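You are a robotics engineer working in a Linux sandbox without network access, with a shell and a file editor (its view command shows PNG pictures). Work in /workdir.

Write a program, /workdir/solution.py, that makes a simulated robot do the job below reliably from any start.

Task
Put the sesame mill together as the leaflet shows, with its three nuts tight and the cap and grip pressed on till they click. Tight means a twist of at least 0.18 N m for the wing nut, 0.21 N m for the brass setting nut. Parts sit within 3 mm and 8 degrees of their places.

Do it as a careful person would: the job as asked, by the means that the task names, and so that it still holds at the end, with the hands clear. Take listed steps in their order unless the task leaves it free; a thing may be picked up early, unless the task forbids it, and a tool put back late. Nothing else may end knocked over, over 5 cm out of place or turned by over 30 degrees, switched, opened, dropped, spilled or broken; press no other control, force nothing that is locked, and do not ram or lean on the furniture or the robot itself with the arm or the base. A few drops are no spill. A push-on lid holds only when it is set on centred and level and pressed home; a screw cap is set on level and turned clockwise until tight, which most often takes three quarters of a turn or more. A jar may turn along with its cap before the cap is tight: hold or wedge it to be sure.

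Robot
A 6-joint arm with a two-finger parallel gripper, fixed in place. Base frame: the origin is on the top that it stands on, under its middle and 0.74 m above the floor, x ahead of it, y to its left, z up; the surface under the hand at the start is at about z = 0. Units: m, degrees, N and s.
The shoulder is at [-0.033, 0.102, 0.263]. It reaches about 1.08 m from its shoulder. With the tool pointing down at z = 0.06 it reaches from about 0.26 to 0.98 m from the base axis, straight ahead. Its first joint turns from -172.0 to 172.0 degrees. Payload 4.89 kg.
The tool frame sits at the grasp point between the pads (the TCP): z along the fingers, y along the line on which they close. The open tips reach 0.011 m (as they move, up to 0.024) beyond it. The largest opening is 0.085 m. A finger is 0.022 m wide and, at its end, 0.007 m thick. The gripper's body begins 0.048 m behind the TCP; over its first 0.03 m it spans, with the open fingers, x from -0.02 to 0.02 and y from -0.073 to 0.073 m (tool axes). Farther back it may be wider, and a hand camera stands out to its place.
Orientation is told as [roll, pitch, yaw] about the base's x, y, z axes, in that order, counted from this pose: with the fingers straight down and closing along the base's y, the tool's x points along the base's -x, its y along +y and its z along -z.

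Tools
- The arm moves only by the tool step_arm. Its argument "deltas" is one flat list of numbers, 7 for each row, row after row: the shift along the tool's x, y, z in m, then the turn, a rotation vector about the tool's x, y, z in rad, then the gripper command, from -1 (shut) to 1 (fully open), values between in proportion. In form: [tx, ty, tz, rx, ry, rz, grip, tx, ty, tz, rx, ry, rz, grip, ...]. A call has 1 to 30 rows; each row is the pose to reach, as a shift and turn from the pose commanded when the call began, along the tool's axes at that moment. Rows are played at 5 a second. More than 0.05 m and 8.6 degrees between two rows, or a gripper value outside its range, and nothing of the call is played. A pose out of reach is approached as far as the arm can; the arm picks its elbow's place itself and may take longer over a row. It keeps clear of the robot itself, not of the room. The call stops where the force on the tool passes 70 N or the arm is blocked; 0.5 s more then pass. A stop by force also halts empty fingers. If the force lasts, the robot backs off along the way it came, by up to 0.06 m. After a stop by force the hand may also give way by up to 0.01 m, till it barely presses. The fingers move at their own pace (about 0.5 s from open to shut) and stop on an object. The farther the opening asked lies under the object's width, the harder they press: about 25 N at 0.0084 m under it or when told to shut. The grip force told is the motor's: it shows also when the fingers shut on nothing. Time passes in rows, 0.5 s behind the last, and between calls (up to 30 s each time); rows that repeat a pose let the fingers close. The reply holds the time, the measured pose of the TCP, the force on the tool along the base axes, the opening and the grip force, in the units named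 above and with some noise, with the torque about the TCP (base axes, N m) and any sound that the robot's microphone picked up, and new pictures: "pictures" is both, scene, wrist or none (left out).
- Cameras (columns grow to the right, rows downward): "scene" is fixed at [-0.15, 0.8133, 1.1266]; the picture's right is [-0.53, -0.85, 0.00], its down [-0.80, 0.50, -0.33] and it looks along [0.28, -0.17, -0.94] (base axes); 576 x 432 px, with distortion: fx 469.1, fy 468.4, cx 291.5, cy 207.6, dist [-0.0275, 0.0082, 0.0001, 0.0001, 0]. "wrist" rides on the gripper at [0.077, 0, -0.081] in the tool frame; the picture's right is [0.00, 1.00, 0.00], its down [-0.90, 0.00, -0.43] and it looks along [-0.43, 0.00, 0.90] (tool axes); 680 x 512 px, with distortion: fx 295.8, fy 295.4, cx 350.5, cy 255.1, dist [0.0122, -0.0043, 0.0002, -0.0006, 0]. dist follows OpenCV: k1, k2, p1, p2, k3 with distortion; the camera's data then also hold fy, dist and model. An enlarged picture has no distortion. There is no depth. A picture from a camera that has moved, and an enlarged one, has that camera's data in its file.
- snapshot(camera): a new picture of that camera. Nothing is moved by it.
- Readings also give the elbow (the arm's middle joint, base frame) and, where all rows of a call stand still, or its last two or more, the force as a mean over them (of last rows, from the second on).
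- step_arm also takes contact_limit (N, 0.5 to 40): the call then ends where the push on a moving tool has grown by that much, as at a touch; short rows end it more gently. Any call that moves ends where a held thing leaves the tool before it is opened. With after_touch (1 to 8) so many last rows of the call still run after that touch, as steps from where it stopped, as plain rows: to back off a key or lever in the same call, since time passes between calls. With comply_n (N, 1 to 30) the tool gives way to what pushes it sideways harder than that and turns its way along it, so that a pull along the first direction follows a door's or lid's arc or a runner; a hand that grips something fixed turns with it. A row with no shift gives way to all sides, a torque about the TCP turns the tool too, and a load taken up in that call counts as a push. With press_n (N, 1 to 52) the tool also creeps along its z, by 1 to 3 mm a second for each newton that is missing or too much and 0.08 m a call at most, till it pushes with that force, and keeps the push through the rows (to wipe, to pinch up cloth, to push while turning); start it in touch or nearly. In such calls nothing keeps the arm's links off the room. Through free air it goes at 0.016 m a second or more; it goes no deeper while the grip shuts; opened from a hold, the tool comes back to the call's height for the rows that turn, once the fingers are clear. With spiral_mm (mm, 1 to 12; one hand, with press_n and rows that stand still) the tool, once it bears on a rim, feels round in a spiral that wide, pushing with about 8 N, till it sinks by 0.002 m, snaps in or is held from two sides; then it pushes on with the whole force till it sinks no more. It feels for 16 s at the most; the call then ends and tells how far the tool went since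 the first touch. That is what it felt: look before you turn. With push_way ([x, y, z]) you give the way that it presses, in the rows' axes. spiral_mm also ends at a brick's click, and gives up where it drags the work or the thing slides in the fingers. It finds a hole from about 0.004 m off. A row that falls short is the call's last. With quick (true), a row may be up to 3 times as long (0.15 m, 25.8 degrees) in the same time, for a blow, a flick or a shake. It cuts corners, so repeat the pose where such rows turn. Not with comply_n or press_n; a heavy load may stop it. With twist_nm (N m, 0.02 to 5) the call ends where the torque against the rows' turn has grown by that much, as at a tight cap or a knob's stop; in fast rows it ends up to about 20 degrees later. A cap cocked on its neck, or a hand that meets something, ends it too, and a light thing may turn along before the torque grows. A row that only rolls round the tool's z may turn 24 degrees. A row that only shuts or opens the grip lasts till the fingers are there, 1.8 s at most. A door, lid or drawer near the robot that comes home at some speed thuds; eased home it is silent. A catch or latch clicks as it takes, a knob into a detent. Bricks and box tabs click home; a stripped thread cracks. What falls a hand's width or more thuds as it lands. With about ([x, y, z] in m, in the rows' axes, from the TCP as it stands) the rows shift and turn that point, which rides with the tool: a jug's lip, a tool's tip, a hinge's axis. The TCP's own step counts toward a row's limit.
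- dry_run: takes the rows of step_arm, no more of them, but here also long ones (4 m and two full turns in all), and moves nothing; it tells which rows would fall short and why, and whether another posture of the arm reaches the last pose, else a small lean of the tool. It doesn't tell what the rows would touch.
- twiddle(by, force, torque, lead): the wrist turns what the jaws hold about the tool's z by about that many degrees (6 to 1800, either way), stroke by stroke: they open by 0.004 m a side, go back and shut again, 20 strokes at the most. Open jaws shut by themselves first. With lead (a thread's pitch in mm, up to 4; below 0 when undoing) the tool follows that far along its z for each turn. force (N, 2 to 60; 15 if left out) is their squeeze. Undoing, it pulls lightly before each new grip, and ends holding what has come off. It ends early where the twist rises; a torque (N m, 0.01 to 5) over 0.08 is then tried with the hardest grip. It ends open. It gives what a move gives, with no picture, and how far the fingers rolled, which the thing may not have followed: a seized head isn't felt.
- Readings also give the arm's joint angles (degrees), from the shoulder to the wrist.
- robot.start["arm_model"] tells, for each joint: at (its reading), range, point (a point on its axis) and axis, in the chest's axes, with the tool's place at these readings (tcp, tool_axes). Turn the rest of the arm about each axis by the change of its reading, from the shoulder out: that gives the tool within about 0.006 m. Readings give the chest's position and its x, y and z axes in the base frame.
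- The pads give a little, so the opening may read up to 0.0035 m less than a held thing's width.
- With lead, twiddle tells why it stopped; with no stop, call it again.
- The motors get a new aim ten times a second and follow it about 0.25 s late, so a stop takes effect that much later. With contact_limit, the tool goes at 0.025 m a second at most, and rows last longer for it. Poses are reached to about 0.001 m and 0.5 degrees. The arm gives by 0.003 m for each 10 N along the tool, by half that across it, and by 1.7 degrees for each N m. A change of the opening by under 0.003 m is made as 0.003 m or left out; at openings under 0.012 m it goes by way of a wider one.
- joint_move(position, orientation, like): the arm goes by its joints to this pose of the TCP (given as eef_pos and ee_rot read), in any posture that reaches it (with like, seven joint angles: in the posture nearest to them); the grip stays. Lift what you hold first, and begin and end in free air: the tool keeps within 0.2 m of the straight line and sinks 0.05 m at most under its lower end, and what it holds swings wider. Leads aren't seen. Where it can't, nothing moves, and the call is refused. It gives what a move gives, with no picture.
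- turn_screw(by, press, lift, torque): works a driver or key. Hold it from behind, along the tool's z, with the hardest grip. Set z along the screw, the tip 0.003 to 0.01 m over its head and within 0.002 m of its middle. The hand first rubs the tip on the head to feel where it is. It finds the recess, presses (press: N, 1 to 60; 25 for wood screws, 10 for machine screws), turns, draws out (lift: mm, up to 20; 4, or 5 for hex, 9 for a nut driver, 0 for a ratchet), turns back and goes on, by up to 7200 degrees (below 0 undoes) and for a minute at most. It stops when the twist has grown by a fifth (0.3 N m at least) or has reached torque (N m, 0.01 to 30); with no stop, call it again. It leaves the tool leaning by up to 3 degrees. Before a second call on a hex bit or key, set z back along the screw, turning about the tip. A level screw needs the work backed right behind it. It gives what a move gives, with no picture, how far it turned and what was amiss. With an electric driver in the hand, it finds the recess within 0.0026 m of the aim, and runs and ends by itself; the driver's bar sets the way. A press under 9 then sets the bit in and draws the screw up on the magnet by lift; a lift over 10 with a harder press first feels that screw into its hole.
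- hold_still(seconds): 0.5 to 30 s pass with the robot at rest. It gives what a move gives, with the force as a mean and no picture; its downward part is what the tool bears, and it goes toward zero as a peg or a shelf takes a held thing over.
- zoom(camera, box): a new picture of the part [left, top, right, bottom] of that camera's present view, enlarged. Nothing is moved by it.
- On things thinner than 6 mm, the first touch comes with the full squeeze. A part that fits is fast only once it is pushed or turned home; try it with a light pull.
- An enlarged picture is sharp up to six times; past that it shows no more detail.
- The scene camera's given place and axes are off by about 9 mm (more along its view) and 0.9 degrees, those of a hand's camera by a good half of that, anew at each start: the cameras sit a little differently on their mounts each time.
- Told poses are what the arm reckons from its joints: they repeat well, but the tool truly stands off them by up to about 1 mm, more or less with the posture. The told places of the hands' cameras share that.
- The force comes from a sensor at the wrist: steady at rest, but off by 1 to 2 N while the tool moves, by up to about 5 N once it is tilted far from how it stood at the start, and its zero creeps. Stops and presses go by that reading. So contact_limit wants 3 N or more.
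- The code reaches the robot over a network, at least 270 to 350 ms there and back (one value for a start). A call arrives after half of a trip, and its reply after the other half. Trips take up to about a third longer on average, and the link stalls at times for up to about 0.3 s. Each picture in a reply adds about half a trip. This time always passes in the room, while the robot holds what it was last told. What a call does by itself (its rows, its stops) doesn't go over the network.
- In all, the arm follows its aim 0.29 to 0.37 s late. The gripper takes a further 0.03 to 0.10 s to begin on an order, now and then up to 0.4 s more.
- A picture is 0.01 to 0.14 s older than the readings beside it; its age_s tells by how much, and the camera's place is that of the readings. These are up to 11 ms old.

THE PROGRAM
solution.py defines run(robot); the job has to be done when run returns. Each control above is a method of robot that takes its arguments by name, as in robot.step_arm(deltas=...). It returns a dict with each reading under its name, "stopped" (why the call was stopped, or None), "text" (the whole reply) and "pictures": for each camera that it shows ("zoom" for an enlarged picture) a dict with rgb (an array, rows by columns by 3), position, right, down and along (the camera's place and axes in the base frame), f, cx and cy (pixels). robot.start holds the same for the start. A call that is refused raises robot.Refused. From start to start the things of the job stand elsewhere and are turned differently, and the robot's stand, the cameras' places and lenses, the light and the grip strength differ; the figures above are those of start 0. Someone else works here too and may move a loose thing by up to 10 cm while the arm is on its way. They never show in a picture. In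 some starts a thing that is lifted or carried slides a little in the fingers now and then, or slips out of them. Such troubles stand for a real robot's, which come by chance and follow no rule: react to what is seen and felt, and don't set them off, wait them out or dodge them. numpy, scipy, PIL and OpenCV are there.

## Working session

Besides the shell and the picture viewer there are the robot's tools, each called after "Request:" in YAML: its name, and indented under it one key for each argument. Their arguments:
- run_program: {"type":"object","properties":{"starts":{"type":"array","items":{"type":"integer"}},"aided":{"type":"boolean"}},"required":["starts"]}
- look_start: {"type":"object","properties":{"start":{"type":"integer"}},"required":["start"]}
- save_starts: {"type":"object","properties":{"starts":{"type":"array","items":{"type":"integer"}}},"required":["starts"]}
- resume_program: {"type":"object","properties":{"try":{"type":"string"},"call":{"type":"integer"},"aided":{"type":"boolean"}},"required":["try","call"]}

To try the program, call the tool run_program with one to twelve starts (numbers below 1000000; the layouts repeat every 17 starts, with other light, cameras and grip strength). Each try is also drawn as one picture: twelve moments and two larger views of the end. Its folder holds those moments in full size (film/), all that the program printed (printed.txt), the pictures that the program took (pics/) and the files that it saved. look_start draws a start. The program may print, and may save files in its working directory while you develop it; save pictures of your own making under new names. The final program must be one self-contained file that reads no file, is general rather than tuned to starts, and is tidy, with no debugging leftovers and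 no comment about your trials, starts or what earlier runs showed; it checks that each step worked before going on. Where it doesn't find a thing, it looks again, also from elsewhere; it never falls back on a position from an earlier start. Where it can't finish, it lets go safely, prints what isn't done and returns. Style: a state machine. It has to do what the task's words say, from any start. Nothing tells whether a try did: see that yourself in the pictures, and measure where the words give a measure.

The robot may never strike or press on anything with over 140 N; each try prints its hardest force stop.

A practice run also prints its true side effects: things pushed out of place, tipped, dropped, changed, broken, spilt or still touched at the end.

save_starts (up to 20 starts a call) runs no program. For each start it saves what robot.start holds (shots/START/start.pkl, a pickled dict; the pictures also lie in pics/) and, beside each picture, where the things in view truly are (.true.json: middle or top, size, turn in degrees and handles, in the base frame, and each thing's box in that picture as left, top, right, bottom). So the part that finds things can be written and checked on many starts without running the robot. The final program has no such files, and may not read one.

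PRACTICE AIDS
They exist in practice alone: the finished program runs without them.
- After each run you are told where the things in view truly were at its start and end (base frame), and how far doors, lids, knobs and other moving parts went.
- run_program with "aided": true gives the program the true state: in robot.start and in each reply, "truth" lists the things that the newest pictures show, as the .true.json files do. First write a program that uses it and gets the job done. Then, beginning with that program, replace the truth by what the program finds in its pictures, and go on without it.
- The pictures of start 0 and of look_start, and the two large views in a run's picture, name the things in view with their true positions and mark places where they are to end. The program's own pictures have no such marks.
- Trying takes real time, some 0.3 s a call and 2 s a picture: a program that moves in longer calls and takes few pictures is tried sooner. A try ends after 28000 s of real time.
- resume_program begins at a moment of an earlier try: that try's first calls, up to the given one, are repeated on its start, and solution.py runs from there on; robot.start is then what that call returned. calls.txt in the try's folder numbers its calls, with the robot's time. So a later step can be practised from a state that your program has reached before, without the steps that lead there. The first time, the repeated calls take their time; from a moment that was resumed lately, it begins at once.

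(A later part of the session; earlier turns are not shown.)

```bash
cd /workdir; cat src/b_vision.py src/c_arm.py
```

```text
# ---------------------------------------------------------------- seeing

CAMERA_MOUNT = shift(76.9, 0, -81.8) @ turn(y=-25.47) @ turn(z=90)
CAMERA_SIZE, CAMERA_CENTRE, CAMERA_FOCAL = np.array([680, 512]), np.array([350.5, 255.1]), 295.8


def camera_pose(picture):
    pose = shift(*np.multiply(picture['position'], 1000))
    axes = np.array([picture['right'], picture['down'], picture['along']], float).T
    pose[:3, :3] = Rotation.from_matrix(axes).as_matrix()
    return pose


class View:
    """A picture from the hand's camera, with the pose of the tool and the opening at that moment."""

    def __init__(self, picture, tool_position, gap, mount):
        self.rgb, self.gap, self.mount = picture['rgb'], gap, mount
        self.focal, self.centre = picture['f'], np.array([picture['cx'], picture['cy']])
        self.tool = camera_pose(picture) @ inverse(CAMERA_MOUNT)
        self.tool[:3, 3] = tool_position
        self.size = np.array(self.rgb.shape[1::-1])
        self.image = cv2.GaussianBlur(np.log(self.rgb.astype(np.float32) + 20), (0, 0), 0.8)
        self._fields = {}

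    @property
    def camera(self):
        return self.tool @ self.mount

    @cached_property
    def clear(self):
        """1 where the picture is not covered by the fingers."""
        clear = np.ones(self.rgb.shape[:2], np.float32)
        signs = np.array([(x, y, z) for x in (-1, 1) for y in (-1, 1) for z in (-1, 1)])
        for middle, half in hand_shape(self.gap, whole=False).blocks:
            corners = self.project(carry(self.tool, middle + signs * (half + 1.5))).clip(-5000, 5000)
            cv2.fillConvexPoly(clear, cv2.convexHull(corners.astype(np.int32)), 0.0)
        return clear

    def project(self, points, mount=None):
        local = carry(inverse(self.tool @ (self.mount if mount is None else mount)), points)
        return local[..., :2] / np.maximum(local[..., 2:], 1.0) * self.focal + self.centre

    def scale(self, point):
        """Pixels to the mm at this point."""
        return self.focal / max(carry(inverse(self.camera), point)[2], 20.0)

    def frames(self, pixels, border=3):
        return ((pixels > border) & (pixels < self.size - 1 - border)).all(-1)

    def hidden(self, points, solids):
        """Which points lie out of the picture, or behind the fingers or one of the (shape, pose) solids."""
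        rays = self.camera[:3, 3] - points
        steps = np.r_[np.arange(1, 12), np.arange(12, 40, 2), np.arange(40, 260, 4)]
        steps = np.minimum(steps[None, :], 0.9 * length(rays)[:, None])
        samples = points[:, None] + (rays / length(rays)[:, None])[:, None] * steps[..., None]
        hidden = ~self.frames(self.project(points))
        for shape, pose in [(hand_shape(self.gap, whole=False), self.tool), *solids]:
            local = carry(inverse(pose), samples)
            low, high = shape.bounds
            near = ((local > low) & (local < high)).all(-1)
            inside = np.zeros_like(near)
            inside[near] = shape.contains(local[near], 0.45)
            hidden |= inside.any(1)
        return hidden

    def edges(self, shape, pose, solids=()):
        """The shape's edge points that show here (own frame), and their unit normals in the picture."""
        points, tangents = shape.edges(carry(inverse(pose), self.camera[:3, 3]))
        shown = ~self.hidden(carry(pose, points), [(shape, pose), *solids])
        points, tangents = points[shown], tangents[shown]
        along = self.project(carry(pose, points + 0.1 * tangents)) - self.project(carry(pose, points))
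        return points, along[:, ::-1] * (-1, 1) / (length(along)[:, None] + 1e-9)

    def field(self, blur):
        blur = round(max(blur, 0.5) * 2) / 2
        if blur not in self._fields:
            self._fields[blur] = edge_field(self.image, blur)
        return self._fields[blur]

    def nearest_edges(self, pixels, normals, reach):
        """For each pixel the best edge within reach along its normal: how far off it is, and its strength."""
        offsets = np.arange(-np.ceil(reach) - 1.5, np.ceil(reach) + 1.6, 0.5)
        along = normals[:, ::-1] * (-1, 1)
        grid = (pixels[:, None, None] + normals[:, None, None] * offsets[None, :, None, None]
                + along[:, None, None] * np.array([-1.5, 0, 1.5])[None, None, :, None])
        grid = grid.reshape(len(pixels), -1, 2).astype(np.float32)
        values = cv2.remap(self.image, grid[..., 0], grid[..., 1], cv2.INTER_CUBIC, borderMode=cv2.BORDER_REPLICATE)
        values = values.reshape(len(pixels), len(offsets), 3, 3).mean(2)
        slope = length(values[:, 2:] - values[:, :-2])
        before, here, after, offsets = slope[:, :-2], slope[:, 1:-1], slope[:, 2:], offsets[2:-2]
        peaks = np.where((here >= before) & (here > after), here, 0)
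        best = np.argmax(np.sqrt(peaks) * np.exp(-0.8 * (offsets / reach) ** 2), 1)
        rows = np.arange(len(pixels))
        a, b, c = before[rows, best], here[rows, best], after[rows, best]
        return offsets[best] + np.clip(0.25 * (a - c) / np.minimum(a - 2 * b + c, -1e-9), -0.5, 0.5), peaks[rows, best]

    def colours(self, points):
        pixels = np.round(self.project(points)).astype(int).clip(0, self.size - 1)
        return self.rgb[pixels[:, 1], pixels[:, 0]].astype(float)


def edge_field(image, blur):
    """For each pixel, how surely an edge runs there, times the cosine and sine of twice its normal's angle."""
    dx = cv2.Sobel(image, cv2.CV_32F, 1, 0, scale=1 / 8)
    dy = cv2.Sobel(image, cv2.CV_32F, 0, 1, scale=1 / 8)
    xx, yy, xy = (np.einsum('ijk,ijk->ij', a, b) for a, b in ((dx, dx), (dy, dy), (dx, dy)))
    field = np.dstack([xx - yy, 2 * xy]) / (xx + yy + 0.05 ** 2)[..., None]
    return cv2.GaussianBlur(field, (0, 0), blur)


def doubled(normals):
    return np.c_[normals[:, 0] ** 2 - normals[:, 1] ** 2, 2 * normals[:, 0] * normals[:, 1]]


def scan(views, shape, pose, reach, turns=(0,), solids=(), axes=None):
    """The pose whose edges match best on a grid of shifts along two axes (level ones if left out) and of turns."""
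    axes = np.eye(3)[:2] if axes is None else np.array(axes)
    step = max(reach / 16, 0.4)
    grid = np.arange(-reach, reach + step / 2, step)
    shifts = np.stack(np.meshgrid(grid, grid), -1).reshape(-1, 2) @ axes
    best, best_score = pose, -np.inf
    for angle in turns:
        turned, total, count = pose @ turn(z=angle), np.zeros(len(shifts)), 0
        for view in views:
            points, normals = view.edges(shape, turned, solids)
            pixels = view.project(carry(turned, points)[None] + shifts[:, None]).astype(np.float32)
            if len(points):
                field = view.field(0.6 * step * view.scale(pose[:3, 3]))
                found = cv2.remap(field, pixels[..., 0], pixels[..., 1], cv2.INTER_LINEAR)
                total, count = total + np.einsum('ijk,jk->i', found, doubled(normals)), count + len(points)
        if total.max() / max(count, 30) > best_score:
            best, best_score = shift(*shifts[total.argmax()]) @ turned, total.max() / max(count, 30)
    return best


def refine(views, shape, model, leeway, reaches=(1.5, 0.8, 0.5), solids=()):
    """Fits a model's numbers to the shape's edges, and tells the share of edge points that then lie on an edge.

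    model(numbers) gives the shape's pose and the camera's mount (None: as it is); the numbers start at 0
    and are expected to stay within their leeway.
    """
    numbers, leeway, share = np.zeros(len(leeway)), np.array(leeway, float), 0.0
    for reach in reaches:
        pose, mount = model(numbers)
        pairs, expected = [], 0
        for view in views:
            points, normals = view.edges(shape, pose, solids)
            if len(points):
                pixels, scale = view.project(carry(pose, points), mount), view.scale(pose[:3, 3])
                offsets, strength = view.nearest_edges(pixels, normals, max(reach * scale, 1.5))
                good, spread = strength > 0.025, max(reach * scale / 3, 0.5)
                targets = pixels + normals * offsets[:, None]
                pairs.append((view, points[good], targets[good], normals[good] / spread))
                expected += len(points)
        if sum(len(pair[1]) for pair in pairs) < 12:
            return numbers, 0.0

        def misses(trial):
            pose, mount = model(trial)
            return np.concatenate([((view.project(carry(pose, points), mount) - targets) * normals).sum(1)
                                   for view, points, targets, normals in pairs])

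        def residuals(trial):
            miss = misses(trial)
            return np.r_[np.sign(miss) * np.sqrt(np.log1p(miss ** 2)), trial / leeway]

        numbers = least_squares(residuals, numbers, max_nfev=12, xtol=1e-4, ftol=1e-4).x
        share = np.sum(np.abs(misses(numbers)) < 1.8) / expected
    return numbers, share


def fit_upright(views, shape, pose, reach=0.0, turns=(0,), solids=(), rise=0.01):
    """Where an upright thing stands near pose, and how well it matches there."""
    if reach:
        pose = scan(views, shape, pose, reach, turns, solids)

    def model(n):
        return shift(*n[:3]) @ pose @ turn(z=n[3]), None

    numbers, share = refine(views, shape, model, (3, 3, rise, 10 if shape.period else 0.01), solids=solids)
    return model(numbers)[0], share


class Plan:
    """Pictures laid onto level planes, on a grid in the frame of origin, to search for a shape's level edges."""

    def __init__(self, views, origin, x_range, y_range, cell=1.0):
        self.views, self.origin, self.cell = views, origin, cell
        self.xs, self.ys = np.arange(*x_range, cell), np.arange(*y_range, cell)
        self._layers = {}

    def warp(self, view, image, z):
        lens = np.array([[view.focal, 0, view.centre[0]], [0, view.focal, view.centre[1]], [0, 0, 1]])
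        grid = np.array([[self.cell, 0, self.xs[0]], [0, self.cell, self.ys[0]], [0, 0, z], [0, 0, 1]])
        mapping = lens @ (inverse(view.camera) @ self.origin)[:3] @ grid
        return cv2.warpPerspective(image, mapping, (len(self.xs), len(self.ys)),
                                   flags=cv2.INTER_LINEAR | cv2.WARP_INVERSE_MAP)

    def layer(self, z):
        """The edge field at this height, as a mean over the pictures that show each cell."""
        if z not in self._layers:
            total, count = 0.0, 0.0
            for view in self.views:
                shown = cv2.erode(self.warp(view, view.clear, z), np.ones((5, 5))) > 0.99
                total = total + edge_field(self.warp(view, view.image, z), 0.7) * shown[..., None]
                count = count + shown
            self._layers[z] = total / np.maximum(count, 1)[..., None].astype(np.float32)
        return self._layers[z]

    def matches(self, shape, count, mask=None):
        """The poses where the shape's level edges match best, among the cells of mask."""
        level = (np.abs(shape.tangents[:, 2]) < 0.01) & (shape.points[:, 2] > 2)
        points, tangents = shape.points[level], shape.tangents[level]
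        radius = length(points[:, :2]).max()
        half = int(radius / self.cell) + 2
        steps = int(np.ceil(np.radians(shape.period) * radius / (3 * self.cell))) or 1
        heights = np.round(points[:, 2])
        best = np.full((len(self.ys), len(self.xs)), -1.0, np.float32)
        best_yaw = np.zeros_like(best)
        layers = {z: np.pad(self.layer(z), ((half, half), (half, half), (0, 0))) for z in set(heights)}
        for yaw in np.arange(steps) * shape.period / steps:
            cells = np.round(carry(turn(z=yaw), points)[:, :2] / self.cell).astype(int) + half
            weights = (-doubled(carry(turn(z=yaw), tangents)) / len(points)).astype(np.float32)
            score = np.zeros((*best.shape, 2), np.float32)
            for (x, y), z, weight in zip(cells, heights, weights):
                score += layers[z][y:y + best.shape[0], x:x + best.shape[1]] * weight
            score = score.sum(2)
            best_yaw[score > best] = yaw
            best = np.maximum(best, score)
        if mask is not None:
            best[~mask] = -1
        found = []
        while len(found) < count and best.max() > 0.05:
            y, x = np.unravel_index(best.argmax(), best.shape)
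            found.append((self.origin @ upright(self.xs[x], self.ys[y], 0, best_yaw[y, x]), float(best[y, x])))
            cv2.circle(best, (int(x), int(y)), int(10 / self.cell), -1.0, -1)
        return found


# ---------------------------------------------------------------- moving

FIRST_AXIS, SHOULDER_HEIGHT, WRIST_OFFSET = np.array([60.0, 0, 0]), 263.0, 133.7
UPPER_ARM, FOREARM, WRIST_LINK, WRIST_TO_TCP = 425.0, 392.0, 100.0, 242.0
FULL_OPENING, ROLL_LIMIT, TRAVEL_HEIGHT = 85.0, 168.0, 250.0


class Setback(Exception):
    """A step did not go as it should."""


def posture(tool):
    """For a pose of the tool: the first joint, the last joint, and the way from the shoulder to the wrist."""
    wrist = tool[:3, 3] - WRIST_TO_TCP * tool[:3, 2] - FIRST_AXIS
    first = bearing(wrist) - np.degrees(np.arcsin(min(WRIST_OFFSET / length(wrist[:2]), 1)))
    across = heading(first + 90)
    outward = np.cross(tool[:3, 2], across)
    outward /= length(outward) + 1e-9
    roll = np.degrees(np.arctan2(tool[:3, 1] @ outward, -tool[:3, 0] @ outward))
    return first, roll, wrist - WRIST_LINK * outward - WRIST_OFFSET * across - SHOULDER_HEIGHT * UP


def reach_error(tool):
    """0 where the arm has room for this pose; 1 where it is too far out, -1 where it is too near the robot."""
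    first, _, way = posture(tool)
    stretch = length(way)
    if stretch > UPPER_ARM + FOREARM - 12:
        return 1
    if way @ heading(first) < 0 or stretch < 163:
        return -1
    raised = np.arcsin(way[2] / stretch) + np.arccos((UPPER_ARM ** 2 + stretch ** 2 - FOREARM ** 2)
                                                     / (2 * UPPER_ARM * stretch))
    return -1 if np.degrees(raised) > 103 else 0


def reachable(tool):
    return reach_error(tool) == 0 and abs(posture(tool)[1]) < ROLL_LIMIT


def within_reach(tool):
    """The pose, moved toward or away from the robot until the arm has room to spare."""
    outward = heading(bearing(tool[:3, 3] - FIRST_AXIS))
    for _ in range(60):
        error = reach_error(shift(*(10 * outward)) @ tool) + reach_error(shift(*(-10 * outward)) @ tool)
        if not error:
            break
        tool = shift(*(-5 * np.sign(error) * outward)) @ tool
    return tool


def hand_at(position, yaw, lean=0.0, toward=0.0):
    """The tool with its fingers down, or leaning so that they point toward that bearing."""
    return shift(*position) @ turn(*(heading(toward - 90) * lean)) @ turn(z=yaw) @ FINGERS_DOWN


class Arm:
    """The robot's controls, with the commanded pose kept track of."""

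    def __init__(self, robot):
        self.robot, self.mount = robot, CAMERA_MOUNT
        self._read(robot.start)
        self.aim, self.opening, self.exact = self.pose, self.gap, False

    def _read(self, reply):
        self.reply, self.stopped = reply, reply['stopped']
        self.pose = shift(*np.multiply(reply['eef_pos'], 1000))
        self.pose[:3, :3] = Rotation.from_euler('xyz', reply['ee_rot'], degrees=True).as_matrix()
        self.pose = self.pose @ FINGERS_DOWN
        self.gap = reply['finger_gap'] * 1000
        self.force, self.torque = np.array(reply['contact_force']), np.array(reply['torque'])

    def _deltas(self, poses, openings):
        deltas = []
        for pose, opening in zip(poses, openings):
            step = inverse(self.aim) @ pose
            deltas += [*step[:3, 3] / 1000, *np.radians(turn_vector(step)),
                       np.clip(2 * opening / FULL_OPENING - 1, -1, 1)]
        return [float(value) for value in deltas]

    def play(self, poses, openings=None, **options):
        """One call through these poses; tells whether it ran to its end."""
        openings = [self.opening] * len(poses) if openings is None else openings
        self._read(self.robot.step_arm(deltas=self._deltas(poses, openings), **options))
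        self.opening = openings[-1]
        fell_short = 'out of reach' in self.reply['text']
        if fell_short or 'press_n' in options:
            self.aim = self.pose
        else:
            self.aim = poses[-1] if self.stopped is None else self._nearest([self.aim, *poses])
        ended = self.stopped is None and not fell_short
        self.exact &= ended and 'press_n' not in options
        return ended

    def _nearest(self, poses):
        """The place on the way through these poses that the tool has got to."""
        way = [start @ shift(*(part * step[:3, 3])) @ turn(*(part * turn_vector(step)))
               for start, step in ((start, inverse(start) @ end) for start, end in zip(poses, poses[1:]))
               for part in np.linspace(0, 1, 25)]
        return min(way, key=lambda pose: np.sum(((pose - self.pose) * (57, 57, 57, 1)) ** 2))

    def route(self, start, goal, step):
        """Poses on the straight way to goal; the wrist rolls the way round that its joint allows."""
        swing = np.cross(start[:3, 2], goal[:3, 2])
        swing *= np.degrees(np.arctan2(length(swing), start[:3, 2] @ goal[:3, 2])) / (length(swing) + 1e-12)
        (first0, roll0, _), (first1, roll1, _) = posture(start), posture(goal)
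        expected = roll1 - roll0 - wrap(first1 - first0)
        roll = expected + wrap(yaw_of(inverse(turn(*swing) @ start) @ goal) - expected)
        way = goal[:3, 3] - start[:3, 3]
        only_rolls = length(way) < 0.01 and length(swing) < 0.01
        turning = np.hypot(roll, length(swing)) / (20 if only_rolls else 8)
        count = int(np.ceil(max(length(way) / step, turning, 1)))
        origin = shift(*-start[:3, 3]) @ start
        return [shift(*(start[:3, 3] + way * part)) @ turn(*(swing * part)) @ origin @ turn(z=roll * part)
                for part in np.arange(1, count + 1) / count]

    def move(self, *goals, opening=None, step=45.0, rest=0, **options):
        """Goes through the goals on straight lines; tells whether it got there."""
        poses, start = [], self.aim
        for goal in goals:
            poses, start = poses + self.route(start, goal, step), goal
        poses += [start] * rest
        if opening is not None:
            self.opening = opening
        calls = -(-len(poses) // 30)
        size = -(-len(poses) // calls)
        return all(self.play(poses[first:first + size], **options) for first in range(0, len(poses), size))

    def go(self, *goals, **options):
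        """A move through free air."""
        if not self.move(*goals, **options):
            raise Setback('the arm was stopped on its way: ' + str(self.stopped or 'out of reach'))

    def can_go(self, *goals):
        """Asks the robot whether it can follow the straight lines through these goals."""
        poses, start = [], self.aim
        for goal in goals:
            way = self.route(start, goal, 45.0)
            poses, start = poses + way[:0:-8][::-1] + way[:len(way) == 1], goal
        return 'fall short' not in self.robot.dry_run(deltas=self._deltas(poses, [self.opening] * len(poses)))['text']

    def sync(self):
        """In free air: makes the commanded pose exactly known again after a stop."""
        if not self.exact:
            angles = Rotation.from_matrix((self.aim @ FINGERS_DOWN)[:3, :3]).as_euler('xyz', degrees=True)
            self._read(self.robot.joint_move(position=(self.aim[:3, 3] / 1000).tolist(), orientation=angles.tolist(),
                                             like=self.reply['joint angles']))
            self.exact = self.stopped is None

    def land(self, goal):
        """Comes to rest at goal; the joints stick in short moves, so a miss is mended by a new run-up."""
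        self.go(goal, rest=2)
        for attempt in range(3):
            if apart(self.pose, goal) < 0.5:
                return
            aside = shift(*(heading(bearing(goal[:3, 3] - FIRST_AXIS) + 60 + 120 * attempt) * 7 + 3 * UP)) @ goal
            self.go(aside, aside, goal, rest=3)

    def wait(self, seconds=0.5):
        self._read(self.robot.hold_still(seconds=seconds))

    def set_opening(self, opening):
        self.play([self.aim] * 2, [opening] * 2)

    def look(self, point=None, radius=None):
        """A picture of what lies within radius of point; of the camera's whole field if they are left out."""
        low, high = np.zeros(2), CAMERA_SIZE
        if point is not None:
            local = carry(inverse(self.pose @ self.mount), point)
            depth = max(local[2], 30.0)
            half = np.minimum(max(CAMERA_FOCAL * radius / depth, 43) * CAMERA_SIZE / CAMERA_SIZE[1], CAMERA_SIZE / 2)
            middle = np.clip(local[:2] / depth * CAMERA_FOCAL + CAMERA_CENTRE, half, CAMERA_SIZE - half)
            low, high = middle - half, middle + half
        reply = self.robot.zoom(camera='wrist', box=[int(value) for value in (*low, *high)])
        return View(reply['pictures']['zoom'], self.pose[:3, 3], self.gap, self.mount)
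```

```bash
cd /workdir; cat src/d_scene.py src/e_parts.py src/f_hand.py
```

```text
# ---------------------------------------------------------------- the bench

def green_spots(rgb, camera, focal, centre):
    """Where on the table the large green patches of a picture lie, the largest first."""
    red, green, blue = cv2.split(cv2.GaussianBlur(rgb, (0, 0), 1).astype(np.float32) + 4)
    mask = ((green > 1.3 * red) & (green > 1.03 * blue)).astype(np.uint8)
    _, _, stats, middles = cv2.connectedComponentsWithStats(cv2.morphologyEx(mask, cv2.MORPH_OPEN, np.ones((3, 3))))
    spots = []
    for area, middle in sorted(zip(stats[1:, cv2.CC_STAT_AREA], map(tuple, middles[1:])), reverse=True):
        ray = camera[:3, :3] @ (*((middle - centre) / focal), 1)
        depth = (35 - camera[2, 3]) / min(ray[2], -1e-3)
        spot = camera[:3, 3] + depth * ray
        if area * (depth / focal) ** 2 > 2500 and 250 < length(spot[:2]) < 1000:
            spots.append(spot)
    return spots


def calibrate(views, mill):
    """The mill's pose and the camera's true mount, from pictures of the mill at different turns of the wrist."""
    marks = np.array([(x, y, DECK_TOP) for x in (-45, 55) for y in (-80, 80)])
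    pixels = [view.project(carry(fit_upright([view], MILL, mill, 24, (-3, 0, 3), rise=5)[0], marks)) for view in views]
    leeway = np.array([20, 20, 0.02, 5, 6, 6, 6, 1, 1, 1])

    def model(n):
        return shift(*n[:3]) @ mill @ turn(z=n[3]), CAMERA_MOUNT @ shift(*n[4:7]) @ turn(*n[7:])

    def residuals(n):
        pose, mount = model(n)
        return np.r_[np.ravel([view.project(carry(pose, marks), mount) - seen for view, seen in zip(views, pixels)]),
                     n / leeway]

    rough = least_squares(residuals, np.zeros(10), loss='soft_l1', f_scale=2).x
    for view in views:
        view.mount = model(rough)[1]
    numbers, share = refine(views, MILL, lambda n: model(rough + n), leeway, (2.5, 1.5, 0.8, 0.6))
    return *model(rough + numbers), share


class Bench:
    """What is known of where things are, and the looking that finds it out."""

    def __init__(self, arm, parts):
        self.arm, self.parts, self.mill = arm, parts, None

    def solids(self, but=None):
        return [(MILL, self.mill)] + [(part.shape, part.pose) for part in self.parts
                                      if part is not but and part.pose is not None]

    def cloud(self, but=None):
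        """Points on all that the hand must not touch, with the leaflet's slope behind the mill."""
        slope = [(195 + 0.65 * z, y, z) for y in range(-300, 301, 15) for z in range(0, 271, 15)]
        return np.vstack([carry(self.mill, slope)] + [carry(pose, shape.cloud) for shape, pose in self.solids(but)])

    def way_out(self, part):
        """The level shift that takes a part clear of the deck's overhang."""
        x, y, _ = carry(inverse(self.mill) @ part.pose, part.shape.cloud).T
        under = np.max(DECK_SIDE + 6 - np.abs(y[np.abs(x - 4) < 59]), initial=0.0)
        return self.mill[:3, 1] * np.sign(y.mean()) * (under if under < 40 else 0.0)

    def confirm(self, part):
        """Measures a loose part from near by; tells whether it stands about where it was."""
        view = self.arm.look(part.middle(), part.radius + 12)
        turns = (-4, 0, 4) if part.shape.period else (0,)
        pose, share = fit_upright([view], part.shape, part.pose, 6, turns, self.solids(but=part))
        DEBUG('confirm', part, view, part.pose, pose, (pose - part.pose)[:3, 3], share)
        if share > 0.5:
            part.pose = pose
        return share > 0.5

    def rise(self, height=TRAVEL_HEIGHT):
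        """The commanded pose, raised to this height if it is lower."""
        return within_reach(shift(z=max(height - self.arm.aim[2, 3], 0)) @ self.arm.aim)

    def look_down(self, point, yaw, height, radius=None):
        """A picture of a place on the table from high above it, or from as near there as the arm gets."""
        stand = within_reach(hand_at((*point[:2], height), yaw))
        while abs(posture(stand)[1]) > ROLL_LIMIT - 10:
            stand = stand @ turn(z=20)
        self.arm.go(self.rise(), stand, opening=FULL_OPENING, rest=2)
        return self.arm.look(None if radius is None else point, radius)

    def mill_guesses(self):
        """Places where the mill may be: what the fixed camera shows first, then all round the robot."""
        picture = self.arm.robot.snapshot(camera='scene')['pictures']['scene']
        yield from green_spots(picture['rgb'], camera_pose(picture), picture['f'],
                               np.array([picture['cx'], picture['cy']]))[:3]
        for angle in (0, 35, -35, 70, -70):
            self.arm.go(self.rise(380))
            view = self.look_down(heading(bearing(self.arm.pose[:3, 3]) + angle) * 550, 0, 380)
            yield from green_spots(view.rgb, view.camera, view.focal, view.centre)[:2]

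    def find_mill(self):
        for guess in self.mill_guesses():
            self.arm.go(self.rise(340))
            view = self.look_down(guess, bearing(guess) - 60, 340, 230)
            plan = Plan([view], shift(*guess[:2]), (-260, 260), (-260, 260), 2.0)
            for pose, _ in plan.matches(MILL, 2):
                pose, share = fit_upright([view], MILL, pose, 6, (-2, 0, 2), rise=8)
                if share > 0.5 and self.measure_mill(shift(z=-pose[2, 3]) @ pose):
                    return
        raise Setback('the mill is not to be seen')

    def measure_mill(self, mill):
        middle, views = carry(mill, (-15, 0, 60)), []
        above = carry(mill, (0, 0, 235))
        straight = posture(hand_at(above, 0))[0]
        offsets = {150: (0, 0, 0), 90: (-50, 70, 0), 30: (-70, 0, 0), -30: (0, 0, -50), -90: (-50, -70, 0), -150: (0, 0, 0)}
        stands = [hand_at(above, straight + angle) @ shift(*offset) for angle, offset in offsets.items()]
        stands.append(hand_at(carry(mill, (-110, 0, 230)), yaw_of(mill), 25, yaw_of(mill)))
        for stand in stands:
            self.arm.go(stand, rest=3)
            views.append(self.arm.look(middle, 100))
        self.mill, self.arm.mount, share = calibrate(views, mill)
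        return share > 0.6

    def survey(self, yaw=0.0):
        """Pictures of the whole table round the mill."""
        places = [(-150, -300), (70, -300), (70, -100), (70, 100), (70, 300), (-150, 300), (-150, 100), (-150, -100)]
        return [self.look_down(carry(self.mill, (*place, 0)), yaw_of(self.mill) + yaw, 300, 165) for place in places]


# ---------------------------------------------------------------- the parts

ANY_SIDE, BY_THE_SIDES = range(0, 360, 15), (90, 270)
OFF_THE_FLATS = [angle + half for angle in range(-45, 46, 15) for half in (0, 180)]


def outside_holds(floor, sides, leans, spots=(0,)):
    """Fingertip frames for closing on a part from these sides, with no corner of a finger lower than floor.

    A leaning hand has its camera on the upper side. Each frame comes with a cost: earlier leans and spots are better.
    """
    return [(3.0 * rank + 1.5 * place,
             shift(x=spot) @ turn(z=side - 90) @ shift(lean / 7, 0, floor + 9 * np.sin(np.radians(lean)) + lean / 25)
             @ FINGERS_DOWN @ turn(y=lean))
            for rank, lean in enumerate(leans) for place, spot in enumerate(spots) for side in sides]


def wall_holds():
    """Fingertip frames for pinching the hopper's sloping wall."""
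    return [(0.0, turn(z=side) @ shift(32, 0, 20) @ turn(y=45) @ turn(z=half) @ FINGERS_DOWN)
            for side in ANY_SIDE for half in (-90, 90)]


# For each kind of part: its width between the pads, and the ways to hold it.
HOLDS = {
    'drawer': (52, outside_holds(12, BY_THE_SIDES, (0, 15), (0, -15, 15, 28))),
    'bush': (16, outside_holds(1.5, ANY_SIDE, (26,))),
    'disc': (56, outside_holds(1.5, OFF_THE_FLATS, (26,))),
    'runner': (20, outside_holds(35, ANY_SIDE, (0, 20))),
    'housing': (44, outside_holds(32.5, ANY_SIDE, (26,))),
    'spacer': (16, outside_holds(1.5, ANY_SIDE, (0, 15, 26))),
    'wing nut': (14, outside_holds(2, BY_THE_SIDES, (0,))),
    'hopper': (2, wall_holds()),
    'crank': (14, outside_holds(1.5, BY_THE_SIDES, (0, 15), (32, 42))),
    'collar': (22, outside_holds(1.3, ANY_SIDE, (0, 15))),
    'nut': (32, outside_holds(2.5, ANY_SIDE, (0,))),
    'cap': (16, outside_holds(1.5, ANY_SIDE, (0, 15))),
    'grip': (27, outside_holds(14, ANY_SIDE, (0, 15)))}


class Part:
    """One part: where it belongs in the mill's frame, and where it is now in the base frame."""

    def __init__(self, name, kind, seat, entry):
        self.name, self.kind, self.seat = name, kind, seat
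        self.entry = entry  # height of its foot where it first meets the mill
        self.shape, (self.width, self.holds) = SHAPES[kind], HOLDS[kind]
        self.pose, self.fitted, self.tries = None, False, 0

    @property
    def opening(self):
        return self.width + 14

    def middle(self, pose=None):
        return carry(self.pose if pose is None else pose, np.mean(self.shape.bounds, 0))

    @property
    def radius(self):
        return length(np.subtract(*self.shape.bounds)) / 2


def leaflet_order():
    left, right = shift(y=STUD_OFFSET), shift(y=-STUD_OFFSET)
    return [
        Part('drawer', 'drawer', shift(z=PLATE_TOP), PLATE_TOP),
        Part('brass bush', 'bush', shift(z=DECK_TOP), AXLE_TOP),
        Part('lower disc', 'disc', upright(0, 0, DECK_TOP, 90), AXLE_TOP),
        Part('runner', 'runner', upright(0, 0, 67, 90), AXLE_TOP),
        Part('housing', 'housing', upright(0, 0, DECK_TOP, 90), AXLE_TOP),
        Part('first spacer', 'spacer', right @ shift(z=62), STUD_TOP),
        Part('second spacer', 'spacer', left @ shift(z=62), STUD_TOP),
        Part('first wing nut', 'wing nut', right @ shift(z=74), STUD_TOP),
        Part('second wing nut', 'wing nut', left @ shift(z=74), STUD_TOP),
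        Part('hopper', 'hopper', shift(z=85), AXLE_TOP),
        Part('crank', 'crank', upright(0, 0, 121, -90), AXLE_TOP),
        Part('blue collar', 'collar', shift(z=134), AXLE_TOP),
        Part('brass setting nut', 'nut', shift(z=142), AXLE_TOP),
        Part('axle cap', 'cap', shift(z=158), AXLE_TOP),
        Part('crank grip', 'grip', shift(0, -CRANK_THROW, 133), 145.0)]

# ---------------------------------------------------------------- picking and placing

SHUT, HOVER = 0.0, 55.0


def raised(pose, height):
    return shift(z=height) @ pose


def clearance(tool, gap, cloud):
    return hand_shape(round(gap)).distance(carry(inverse(tool), cloud))


def twins(pose, shape):
    """The poses in which a part looks the same as in this one."""
    return [pose @ turn(z=angle) for angle in range(0, 360, shape.period or 15)]


class Hand:
    """Takes parts up and brings them to their places."""

    def __init__(self, arm, bench):
        self.arm, self.bench = arm, bench
        self.held = None  # the held part's pose in the tool frame

    def way(self, start, goal):
        """Waypoints from one pose in free air to another, over everything on the table."""
        def climb(pose):
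            reach = length((pose[:3, 3] - FIRST_AXIS)[:2])
            inward = heading(bearing(pose[:3, 3] - FIRST_AXIS)) * (np.clip(reach, 500, 720) - reach)
            return [within_reach(raised(pose, max(115 - pose[2, 3], 0))),
                    shift(*inward) @ raised(pose, max(TRAVEL_HEIGHT - pose[2, 3], 0))]

        return [*climb(start), *climb(goal)[::-1], goal]

    def travel(self, goal, **options):
        self.arm.sync()
        self.arm.go(*self.way(self.arm.aim, goal), rest=2, **options)

    def room(self, tool, gap, cloud, heights=(0, 20, 45)):
        """How clear the hand stays on its way down to this pose; below 0 where it can't get there."""
        if not (reachable(tool) and reachable(raised(tool, HOVER)) and abs(posture(tool)[1]) < ROLL_LIMIT - 6):
            return -1.0
        near = cloud[length(cloud[:, :2] - tool[:2, 3]) < 290]
        return min(clearance(raised(tool, height), gap, near) for height in heights)

    def seating(self, part, held, seats):
        """Of these poses for the held part, the one that leaves the hand most room, and that room."""
        cloud = self.bench.cloud(but=part)

        def merit(seat):
            tool = seat @ inverse(held)
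            room = self.room(tool, part.opening, cloud)
            return min(room, 8) - abs(posture(tool)[1]) / 200, room

        seat = max(seats, key=merit)
        return seat, merit(seat)[1]

    def plan_hold(self, part, seats):
        """The best tool pose, in the part's frame, for taking it up and for setting it on one of the seats."""
        cloud, ranked = self.bench.cloud(but=part), []
        for cost, tips in part.holds:
            hold = tips @ shift(z=-tip_reach(part.width))
            room = self.room(part.pose @ hold, part.opening, cloud)
            if room > 0.5:
                ranked.append((cost - min(room, 12) + abs(posture(part.pose @ hold)[1]) / 100, len(ranked), hold))
        for _, _, hold in sorted(ranked)[:12]:
            tool = part.pose @ hold
            if (self.seating(part, inverse(hold), seats(hold))[1] > 0.5
                    and self.arm.can_go(*self.way(self.arm.aim, self.approach(part, tool)[0]), tool)):
                return hold
        return None

    @staticmethod
    def approach(part, tool):
        """Poses from over a part down to the hold; the hopper's wall is met along its slope."""
        near = tool @ shift(z=-22) if part.kind == 'hopper' else raised(tool, 15)
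        return [raised(near, HOVER - 15), near, tool]

    def pick(self, part, hold):
        """Takes the part up after a last look at it; tells whether it was still there."""
        arm = self.arm
        self.travel(self.approach(part, part.pose @ hold)[0], opening=part.opening)
        if not self.bench.confirm(part):
            return False
        over, near, tool = self.approach(part, part.pose @ hold)
        if not arm.move(over, near, tool, step=8, contact_limit=6, rest=2):
            raise Setback(f'the fingers met something beside the {part.name}')
        self.held = inverse(arm.pose) @ part.pose
        self.held[1, 3] = inverse(hold)[1, 3]
        arm.set_opening(SHUT)
        if not self.holds(part):
            raise Setback(f'the {part.name} is not between the pads')
        loose = raised(arm.aim, 4)
        clear = shift(*self.bench.way_out(part)) @ loose
        arm.go(loose, clear, raised(clear, 12), step=8)
        return True

    def holds(self, part):
        return part.width - 4 < self.arm.gap < part.width + 1.5

    def inspect(self, part):
        """Looks how the part sits between the pads."""
        pose = self.arm.pose @ self.held
        view = self.arm.look(part.middle(pose), part.radius + 6)
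        pose, across = view.tool @ self.held, view.tool[:3, 1]
        along = np.cross(across, UP)
        along /= length(along)
        pivot = carry(view.tool, (0, 0, tip_reach(part.width) - 4))

        def model(n):
            tilted = shift(*pivot) @ turn(*(across * n[3] + UP * n[4])) @ shift(*-pivot)
            return shift(*(along * n[0] + across * n[1] + UP * n[2])) @ tilted @ pose, None

        numbers, share = refine([view], part.shape, model, (1.0, 0.3, 0.1, 0.3, 1.0 if part.shape.period else 0.01))
        DEBUG('inspect', part, view, pose, model(numbers)[0], numbers, share)
        self.held = inverse(view.tool) @ model(numbers)[0]
        return share

    def bring(self, part, seat, entry):
        """Carries the part to just over entry, the height of its foot, and lines it up with seat."""
        over = raised(seat, entry + 5 - seat[2, 3])
        self.travel(over @ inverse(self.held))
        self.inspect(part)
        self.arm.land(over @ inverse(self.held))

    def gap_over(self, seat):
        return (self.arm.pose @ self.held)[2, 3] - seat[2, 3]

    def lower(self, seat, limit=12):
        """Lowers the held part toward seat till it bears; tells how far over seat it then is."""
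        self.arm.move(raised(self.arm.aim, -self.gap_over(seat) - 2.5), step=5, contact_limit=limit, rest=1)
        return self.gap_over(seat)

    def release(self, part, height):
        """Lets go and rises till the TCP is this high."""
        self.arm.set_opening(part.opening)
        self.held = None
        away = self.approach(part, self.arm.aim)[1]
        self.arm.go(away, step=8)
        self.arm.go(raised(away, max(height - away[2, 3], 0)), step=25, rest=2)
```

```bash
cd /workdir; cat dev_base.py dev_x.py dev_y.py dev_survey.py devlib.py sheet.py t4.py
```

```text
import pickle, time, os, json
np.set_printoptions(suppress=True,precision=2,linewidth=170)
KIND={'meal drawer':'drawer','short brass bush':'bush','lower grinding disc':'disc','mill runner':'runner','mill housing':'housing','white spacer':'spacer','wing nut':'wing nut','steel hopper':'hopper','mill crank':'crank','blue collar':'collar','brass setting nut':'nut','axle cap':'cap','crank grip':'grip'}
def true_pose(t):
    k=KIND[t['name']]; c=np.array(t['centre'])*1000; p=upright(c[0],c[1],0,t['yaw'])
    if k=='drawer': p=p@turn(z=90)@shift(x=12)
    if k=='crank': p=p@shift(x=-34.3)
    return k,p
def vdump(v): return dict(rgb=v.rgb,gap=v.gap,mount=v.mount,focal=v.focal,centre=v.centre,tool=v.tool)
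LOG=[]; QUIET=[False]
def overlay(view,shape,poses):
    im=view.rgb[...,::-1].copy()
    for po,col in zip(poses,((0,255,255),(255,0,255))):
        p,n=view.edges(shape,po)
        for q in view.project(carry(po,p)): cv2.circle(im,(int(round(q[0])),int(round(q[1]))),1,col,-1)
    return im
def DEBUG(tag,part,view,before,after,numbers,share):
    if not QUIET[0]: print(' ',tag,part.name,np.round(numbers,2),round(share,2))
    name='d%03d_%s_%s'%(len(LOG),tag,part.kind.replace(' ',''))
    LOG.append(name); cv2.imwrite(name+'.jpg',overlay(view,part.shape,(before,after)))
    pickle.dump(dict(view=vdump(view),kind=part.kind,before=before,after=after,tag=tag),open(name+'.pkl','wb'))
class Rb:
    def __init__(s,robot,n=0): s.r=robot; s.n=n; s.truth={}; s.f=open('replies.txt','w')
    def __getattr__(s,name):
        a=getattr(s.r,name)
        if not callable(a) or name=='Refused': return a
        def f(**k):
            r=a(**k); s.n+=1
            s.f.write('%d %s %s\n   %s\n'%(s.n,name,{x:(y if x!='deltas' else len(y)//7) for x,y in k.items()},r['text'].replace('\n',' | ')[:900])); s.f.flush()
            for t in r.get('truth') or []:
                key=t['name']
                if key in('white spacer','wing nut'):
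                    old=[k for k in s.truth if k.startswith(key)]
                    near=[k for k in old if length(np.subtract(s.truth[k]['centre'],t['centre']))<.004]
                    key=near[0] if near else key+str(len(old))
                s.truth[key]=t
            return r
        return f
def save(tag,rb,arm,bench,hand):
    pickle.dump(dict(n=rb.n,aim=arm.aim,pose=arm.pose,gap=arm.gap,opening=arm.opening,mount=arm.mount,mill=bench.mill,held=hand.held,parts=[(p.pose,p.fitted,p.seat) for p in bench.parts]),open('state_%s.pkl'%tag.replace(' ','_'),'wb'))
    print('STATE',tag,'call',rb.n)
def restore(robot,path):
    d=pickle.load(open('/workdir/runs/'+path,'rb')); rb=Rb(robot,d['n'])
    arm=Arm.__new__(Arm); arm.robot=rb; arm.exact=False; arm.aim,arm.pose,arm.gap,arm.opening,arm.mount=d['aim'],d['pose'],d['gap'],d['opening'],d['mount']
    arm.wait(); bench=Bench(arm,leaflet_order()); bench.mill=d['mill']; hand=Hand(arm,bench); hand.held=d['held']
    for p,(po,f,se) in zip(bench.parts,d['parts']): p.pose,p.fitted,p.seat=po,f,se
    return rb,arm,bench,hand
def fresh(robot):
    rb=Rb(robot); arm=Arm(rb); bench=Bench(arm,leaflet_order()); hand=Hand(arm,bench)
    bench.find_mill(); bench.survey()
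    for t in rb.truth.values():
        if t['name'] in KIND:
            k,p=true_pose(t); next(x for x in bench.parts if x.kind==k and x.pose is None).pose=p
    return rb,arm,bench,hand
def state(arm,bench,tag=''):
    print('  ',tag,'tcp',carry(inverse(bench.mill),arm.pose[:3,3]),'gap',round(arm.gap,1),'F',arm.force,'T',arm.torque,arm.stopped)
def refind(hand,part):
    arm=hand.arm; rb=arm.robot; rb.truth={}
    hand.bench.look_down(part.pose[:3,3],yaw_of(hand.bench.mill),300,200)
    c=[true_pose(t)[1] for t in rb.truth.values() if KIND.get(t['name'])==part.kind and t['centre'][2]<.04]
    part.pose=min(c,key=lambda p:apart(p,part.pose)); print('refound',part.name)
def take(hand,part,seats):
    while True:
        hold=hand.plan_hold(part,seats)
        if hand.pick(part,hold): break
        refind(hand,part)
    state(hand.arm,hand.bench,'picked'); return hold
def seen(hand,part):
    bench,arm=hand.bench,hand.arm; seat=part.pose
    v=arm.look(part.middle(),part.radius+10); p,sh=fit_upright([v],part.shape,seat,0,(0,),bench.solids(but=part),rise=3); DEBUG('seated',part,v,seat,p,(p-seat)[:3,3],sh)
def put(hand,part):
    bench,arm=hand.bench,hand.arm; M=bench.mill
    seats=lambda hold: twins(M@part.seat,part.shape)
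    hold=take(hand,part,seats)
    seat,room=hand.seating(part,hand.held,seats(hold)); hand.bring(part,seat,part.entry)
    left=hand.lower(seat); print('  lowered, left %.1f room %.1f'%(left,room),arm.stopped and arm.stopped[:30])
    hand.release(part,215); part.pose=seat; part.fitted=True; seen(hand,part)
def drawer(hand):
    bench,arm=hand.bench,hand.arm; M=bench.mill
    part=bench.parts[0]
    seats=lambda hold:[M@shift(-74-hold[0,3],0,PLATE_TOP)]
    hold=take(hand,part,seats)
    seat=seats(hold)[0]; out=M@shift(-106,0,PLATE_TOP)
    hand.bring(part,out,PLATE_TOP+15)
    arm.move(raised(arm.aim,-18.5),step=5,contact_limit=6,rest=1); state(arm,bench,'down')
    arm.move(seat@inverse(out)@arm.aim,step=5,contact_limit=8,rest=1); state(arm,bench,'in')
    print(hand.lower(seat,4)); hand.release(part,130)
    x=carry(inverse(M),seat[:3,3])[0]
    push=lambda x: M@shift(x-48-10.3,0,PLATE_TOP+17)@turn(z=0)@FINGERS_DOWN@turn(y=-20)@shift(z=-tip_reach(22))
    arm.go(raised(push(x-8),60),opening=22,rest=2); arm.move(push(x-8),step=5,contact_limit=6); state(arm,bench,'behind')
    arm.move(push(6),step=5,contact_limit=10); state(arm,bench,'pushed'); print('home x',carry(inverse(M),(arm.pose@inverse(push(0))@M)[:3,3]))
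    arm.go(push(-30),raised(push(-30),60),step=15,rest=2)
    part.pose=M@part.seat; part.fitted=True
    v=arm.look(carry(M,(-55,0,30)),50); p,sh=fit_upright([v],part.shape,part.pose,5,(0,),bench.solids(but=part)); DEBUG('seated',part,v,part.pose,p,(p-part.pose)[:3,3],sh)
def extra(arm): return [l[:90] for l in arm.reply['text'].split('\n') if l.split(':')[0] not in ('time','eef_pos','ee_rot','contact_force','torque','finger_gap','gripper_force','joint angles','elbow','chest position','chest axes','mean force') and not l.startswith('joints allow')]
def turn_about(arm,by,per,pitch=1,**k):
    n=int(np.ceil(abs(by)/per)); return arm.play([arm.aim@shift(z=pitch*by/360*i/n)@turn(z=by*i/n) for i in list(range(1,n+1))+[n]],**k)
def twist(arm): return -arm.torque@arm.pose[:3,2]
def screw(hand,part):
    bench,arm=hand.bench,hand.arm; M=bench.mill; wing=part.kind=='wing nut'
    axis=carry(M@part.seat,(0,0,0))*(1,1,0); z0=part.seat[2,3]
    seats=lambda hold:[M@part.seat@shift(z=6)@turn(z=a) for a in range(0,360,15)]
    hold=take(hand,part,seats); seat,room=hand.seating(part,hand.held,seats(hold))
    hand.bring(part,seat,part.entry); print('left',hand.lower(seat,10),room,extra(arm))
    yaw=yaw_of(arm.pose@FINGERS_DOWN); foot=z0+hand.gap_over(M@part.seat); tilt=7*wing; pitch=1 if wing else 1.25; by=180 if wing else 300
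    def stand(yaw,foot): return hand_at(axis+UP*(foot+7),yaw,tilt,bearing(M[:3,3]-axis))@shift(z=4-tip_reach(part.width))
    tight=False
    for i in range(22):
        arm.set_opening(part.width+10)
        if wing:
            yaw=min((yaw,yaw+180),key=lambda y:abs(posture(stand(y,foot))[1]+75))
            arm.go(raised(arm.aim,20),raised(stand(yaw,foot),20),rest=1); arm.sync()
            arm.move(stand(yaw,foot),step=7,contact_limit=5,rest=1)
        else:
            yaw=posture(stand(0,foot))[0]+152; arm.go(stand(yaw,foot),rest=1); arm.sync()
        t00=twist(arm); arm.set_opening(0)
        f0,t0=arm.force,twist(arm); g=arm.gap; r0=posture(arm.pose)[1]
        if tight:
            out=[]
            for j in range(30):
                turn_about(arm,3,3,0); out.append('%.0f:%.2f'%(posture(arm.pose)[1],twist(arm)-t00))
                if twist(arm)-t00>.33: break
            print(*out,extra(arm),arm.gap,arm.force); break
        tight=not turn_about(arm,min(by,165-r0),12,pitch,twist_nm=.09); went=posture(arm.pose)[1]-r0
        yaw=yaw_of(arm.pose@FINGERS_DOWN); foot=max(foot-pitch*went/360,z0)
        print(i,'turned %.0f foot %.1f gap %.1f'%(went,foot,g),round(t00,2),round(t0,2),arm.force,round(twist(arm),2),[x[:40] for x in extra(arm)])
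    hand.release(part,215); part.pose=M@part.seat; part.pose=upright(*part.pose[:3,3],yaw); part.fitted=True; seen(hand,part)
    print([(t['foot_top_z'],t['yaw']) for t in arm.robot.truth.values() if KIND.get(t['name']) in (part.kind,'crank')][-3:])
def run(robot):
    rb,arm,bench,hand=restore(robot,'014_start4/state_second_spacer.pkl'); M=bench.mill
    for part in bench.parts[7:13]:
        (screw if 'nut' in part.kind else put)(hand,part); save(part.name,rb,arm,bench,hand)

import pickle, time
def vdump(v): return dict(rgb=v.rgb,gap=v.gap,mount=v.mount,focal=v.focal,centre=v.centre,tool=v.tool)
def run(robot):
    np.set_printoptions(suppress=True,precision=2)
    arm=Arm(robot); b=Bench(arm); log=[]; truth={}
    look=arm.look
    def lk(*a,**k):
        v=look(*a,**k); log.append(v); return v
    arm.look=lk
    z=robot.zoom
    class Rb:
        def __getattr__(s,n): return getattr(robot,n)
        def zoom(s,**k):
            r=z(**k)
            for t in r.get('truth') or []: truth[(t['name'],tuple(t['centre']))]=t
            return r
    arm.robot=Rb(); n=0
    try:
        b.find_mill(); n=len(log); d=inverse(CAMERA_MOUNT)@arm.mount
        print('mill',b.mill[:3,3],round(yaw_of(b.mill),2),'mount',d[:3,3],turn_vector(d))
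        b.survey()
    finally:
        pickle.dump(dict(views=[vdump(v) for v in log],n=n,mill=b.mill,mount=arm.mount,truth=list(truth.values())),open('survey.pkl','wb'))
import pickle, numpy as np, cv2
from core import *
import core
np.set_printoptions(suppress=True,precision=2,linewidth=160)
def mkview(d):
    v=View.__new__(View); v.rgb=d['rgb']; v.gap=d['gap']; v.mount=d['mount']; v.focal=d['focal']; v.centre=d['centre']; v.tool=d['tool']
    v.size=np.array(v.rgb.shape[1::-1]); v.image=cv2.GaussianBlur(np.log(v.rgb.astype(np.float32)+20),(0,0),0.8); v._fields={}
    return v
def load(p):
    d=pickle.load(open(p,'rb')); d['views']=[mkview(x) for x in d['views']]; return d
def draw(view,items,solids=(),s=1):
    im=cv2.resize(view.rgb[...,::-1],None,fx=s,fy=s,interpolation=cv2.INTER_CUBIC).copy()
    for sh,po in items:
        p,n=view.edges(sh,po,solids)
        for q in view.project(carry(po,p)):
            cv2.circle(im,(int(round((q[0]+.5)*s-.5)),int(round((q[1]+.5)*s-.5))),1,(255,0,255),-1)
    return im
KIND={'meal drawer':'drawer','short brass bush':'bush','lower grinding disc':'disc','mill runner':'runner','mill housing':'housing','white spacer':'spacer','wing nut':'wing nut','steel hopper':'hopper','mill crank':'crank','blue collar':'collar','brass setting nut':'nut','axle cap':'cap','crank grip':'grip'}
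def true_pose(t):
    k=KIND[t['name']]; c=np.array(t['centre'])*1000; p=upright(c[0],c[1],0,t['yaw'])
    if k=='drawer': p=p@turn(z=90)@shift(x=12)
    if k=='crank': p=p@shift(x=-34.3)
    return k,p
def crop(view,c,r,items=(),solids=(),size=300):
    q=view.project(c); h=r*view.scale(c); s=size/(2*h)
    A=np.array([[s,0,size/2-s*q[0]],[0,s,size/2-s*q[1]]])
    im=cv2.warpAffine(view.rgb[...,::-1].copy(),A,(size,size),flags=cv2.INTER_CUBIC)
    for sh,po in items:
        p,n=view.edges(sh,po,solids)
        for u in view.project(carry(po,p)):
            u=A@(*u,1); cv2.circle(im,(int(round(u[0])),int(round(u[1]))),1,(255,0,255),-1)
    return im
import sys,glob,cv2,os
from mont import montage
fs=[f for a in sys.argv[2:] for f in sorted(glob.glob(a))]
c=int(sys.argv[1]); w=min(680,2000//c)
montage([cv2.imread(f) for f in fs],'tmp/a.png',c,(w,w*512//680),[os.path.basename(f)[:-4] for f in fs])
from devlib import *
import time
allp=pickle.load(open('tmp/layouts.pkl','rb'))
class FA:
    aim=hand_at((250,400,300),0)
    def can_go(s,*a): return True
for s,(M,ps) in allp.items():
    parts=leaflet_order(); b=Bench(FA(),parts); b.mill=M; h=Hand(b.arm,b)
    for k,p in ps:
        if any(q.kind==k and q.pose is not None and apart(q.pose,p)<5 for q in parts): continue
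        q=next((x for x in parts if x.kind==k and x.pose is None),None)
        if q is None: print('extra',k,p[:2,3]); continue
        q.pose=p
    out=[]; t=time.time()
    for part in parts:
        seats=(lambda hold:[M@shift(-74-hold[0,3],0,PLATE_TOP)]) if part.kind=='drawer' else (lambda hold: twins(M@part.seat,part.shape))
        hold=h.plan_hold(part,seats)
        if hold is None: out.append(part.kind.upper()+'!!')
        else:
            r=h.room(part.pose@hold,part.opening,b.cloud(but=part)); r2=h.seating(part,inverse(hold),seats(hold))[1]
            out.append('%s %d°/%.0f/%.0f'%(part.kind[:3],round(180-tilt_of(hold)),min(r,99),r2))
        part.pose=M@part.seat
    print(s,' '.join(out),round(time.time()-t))
```

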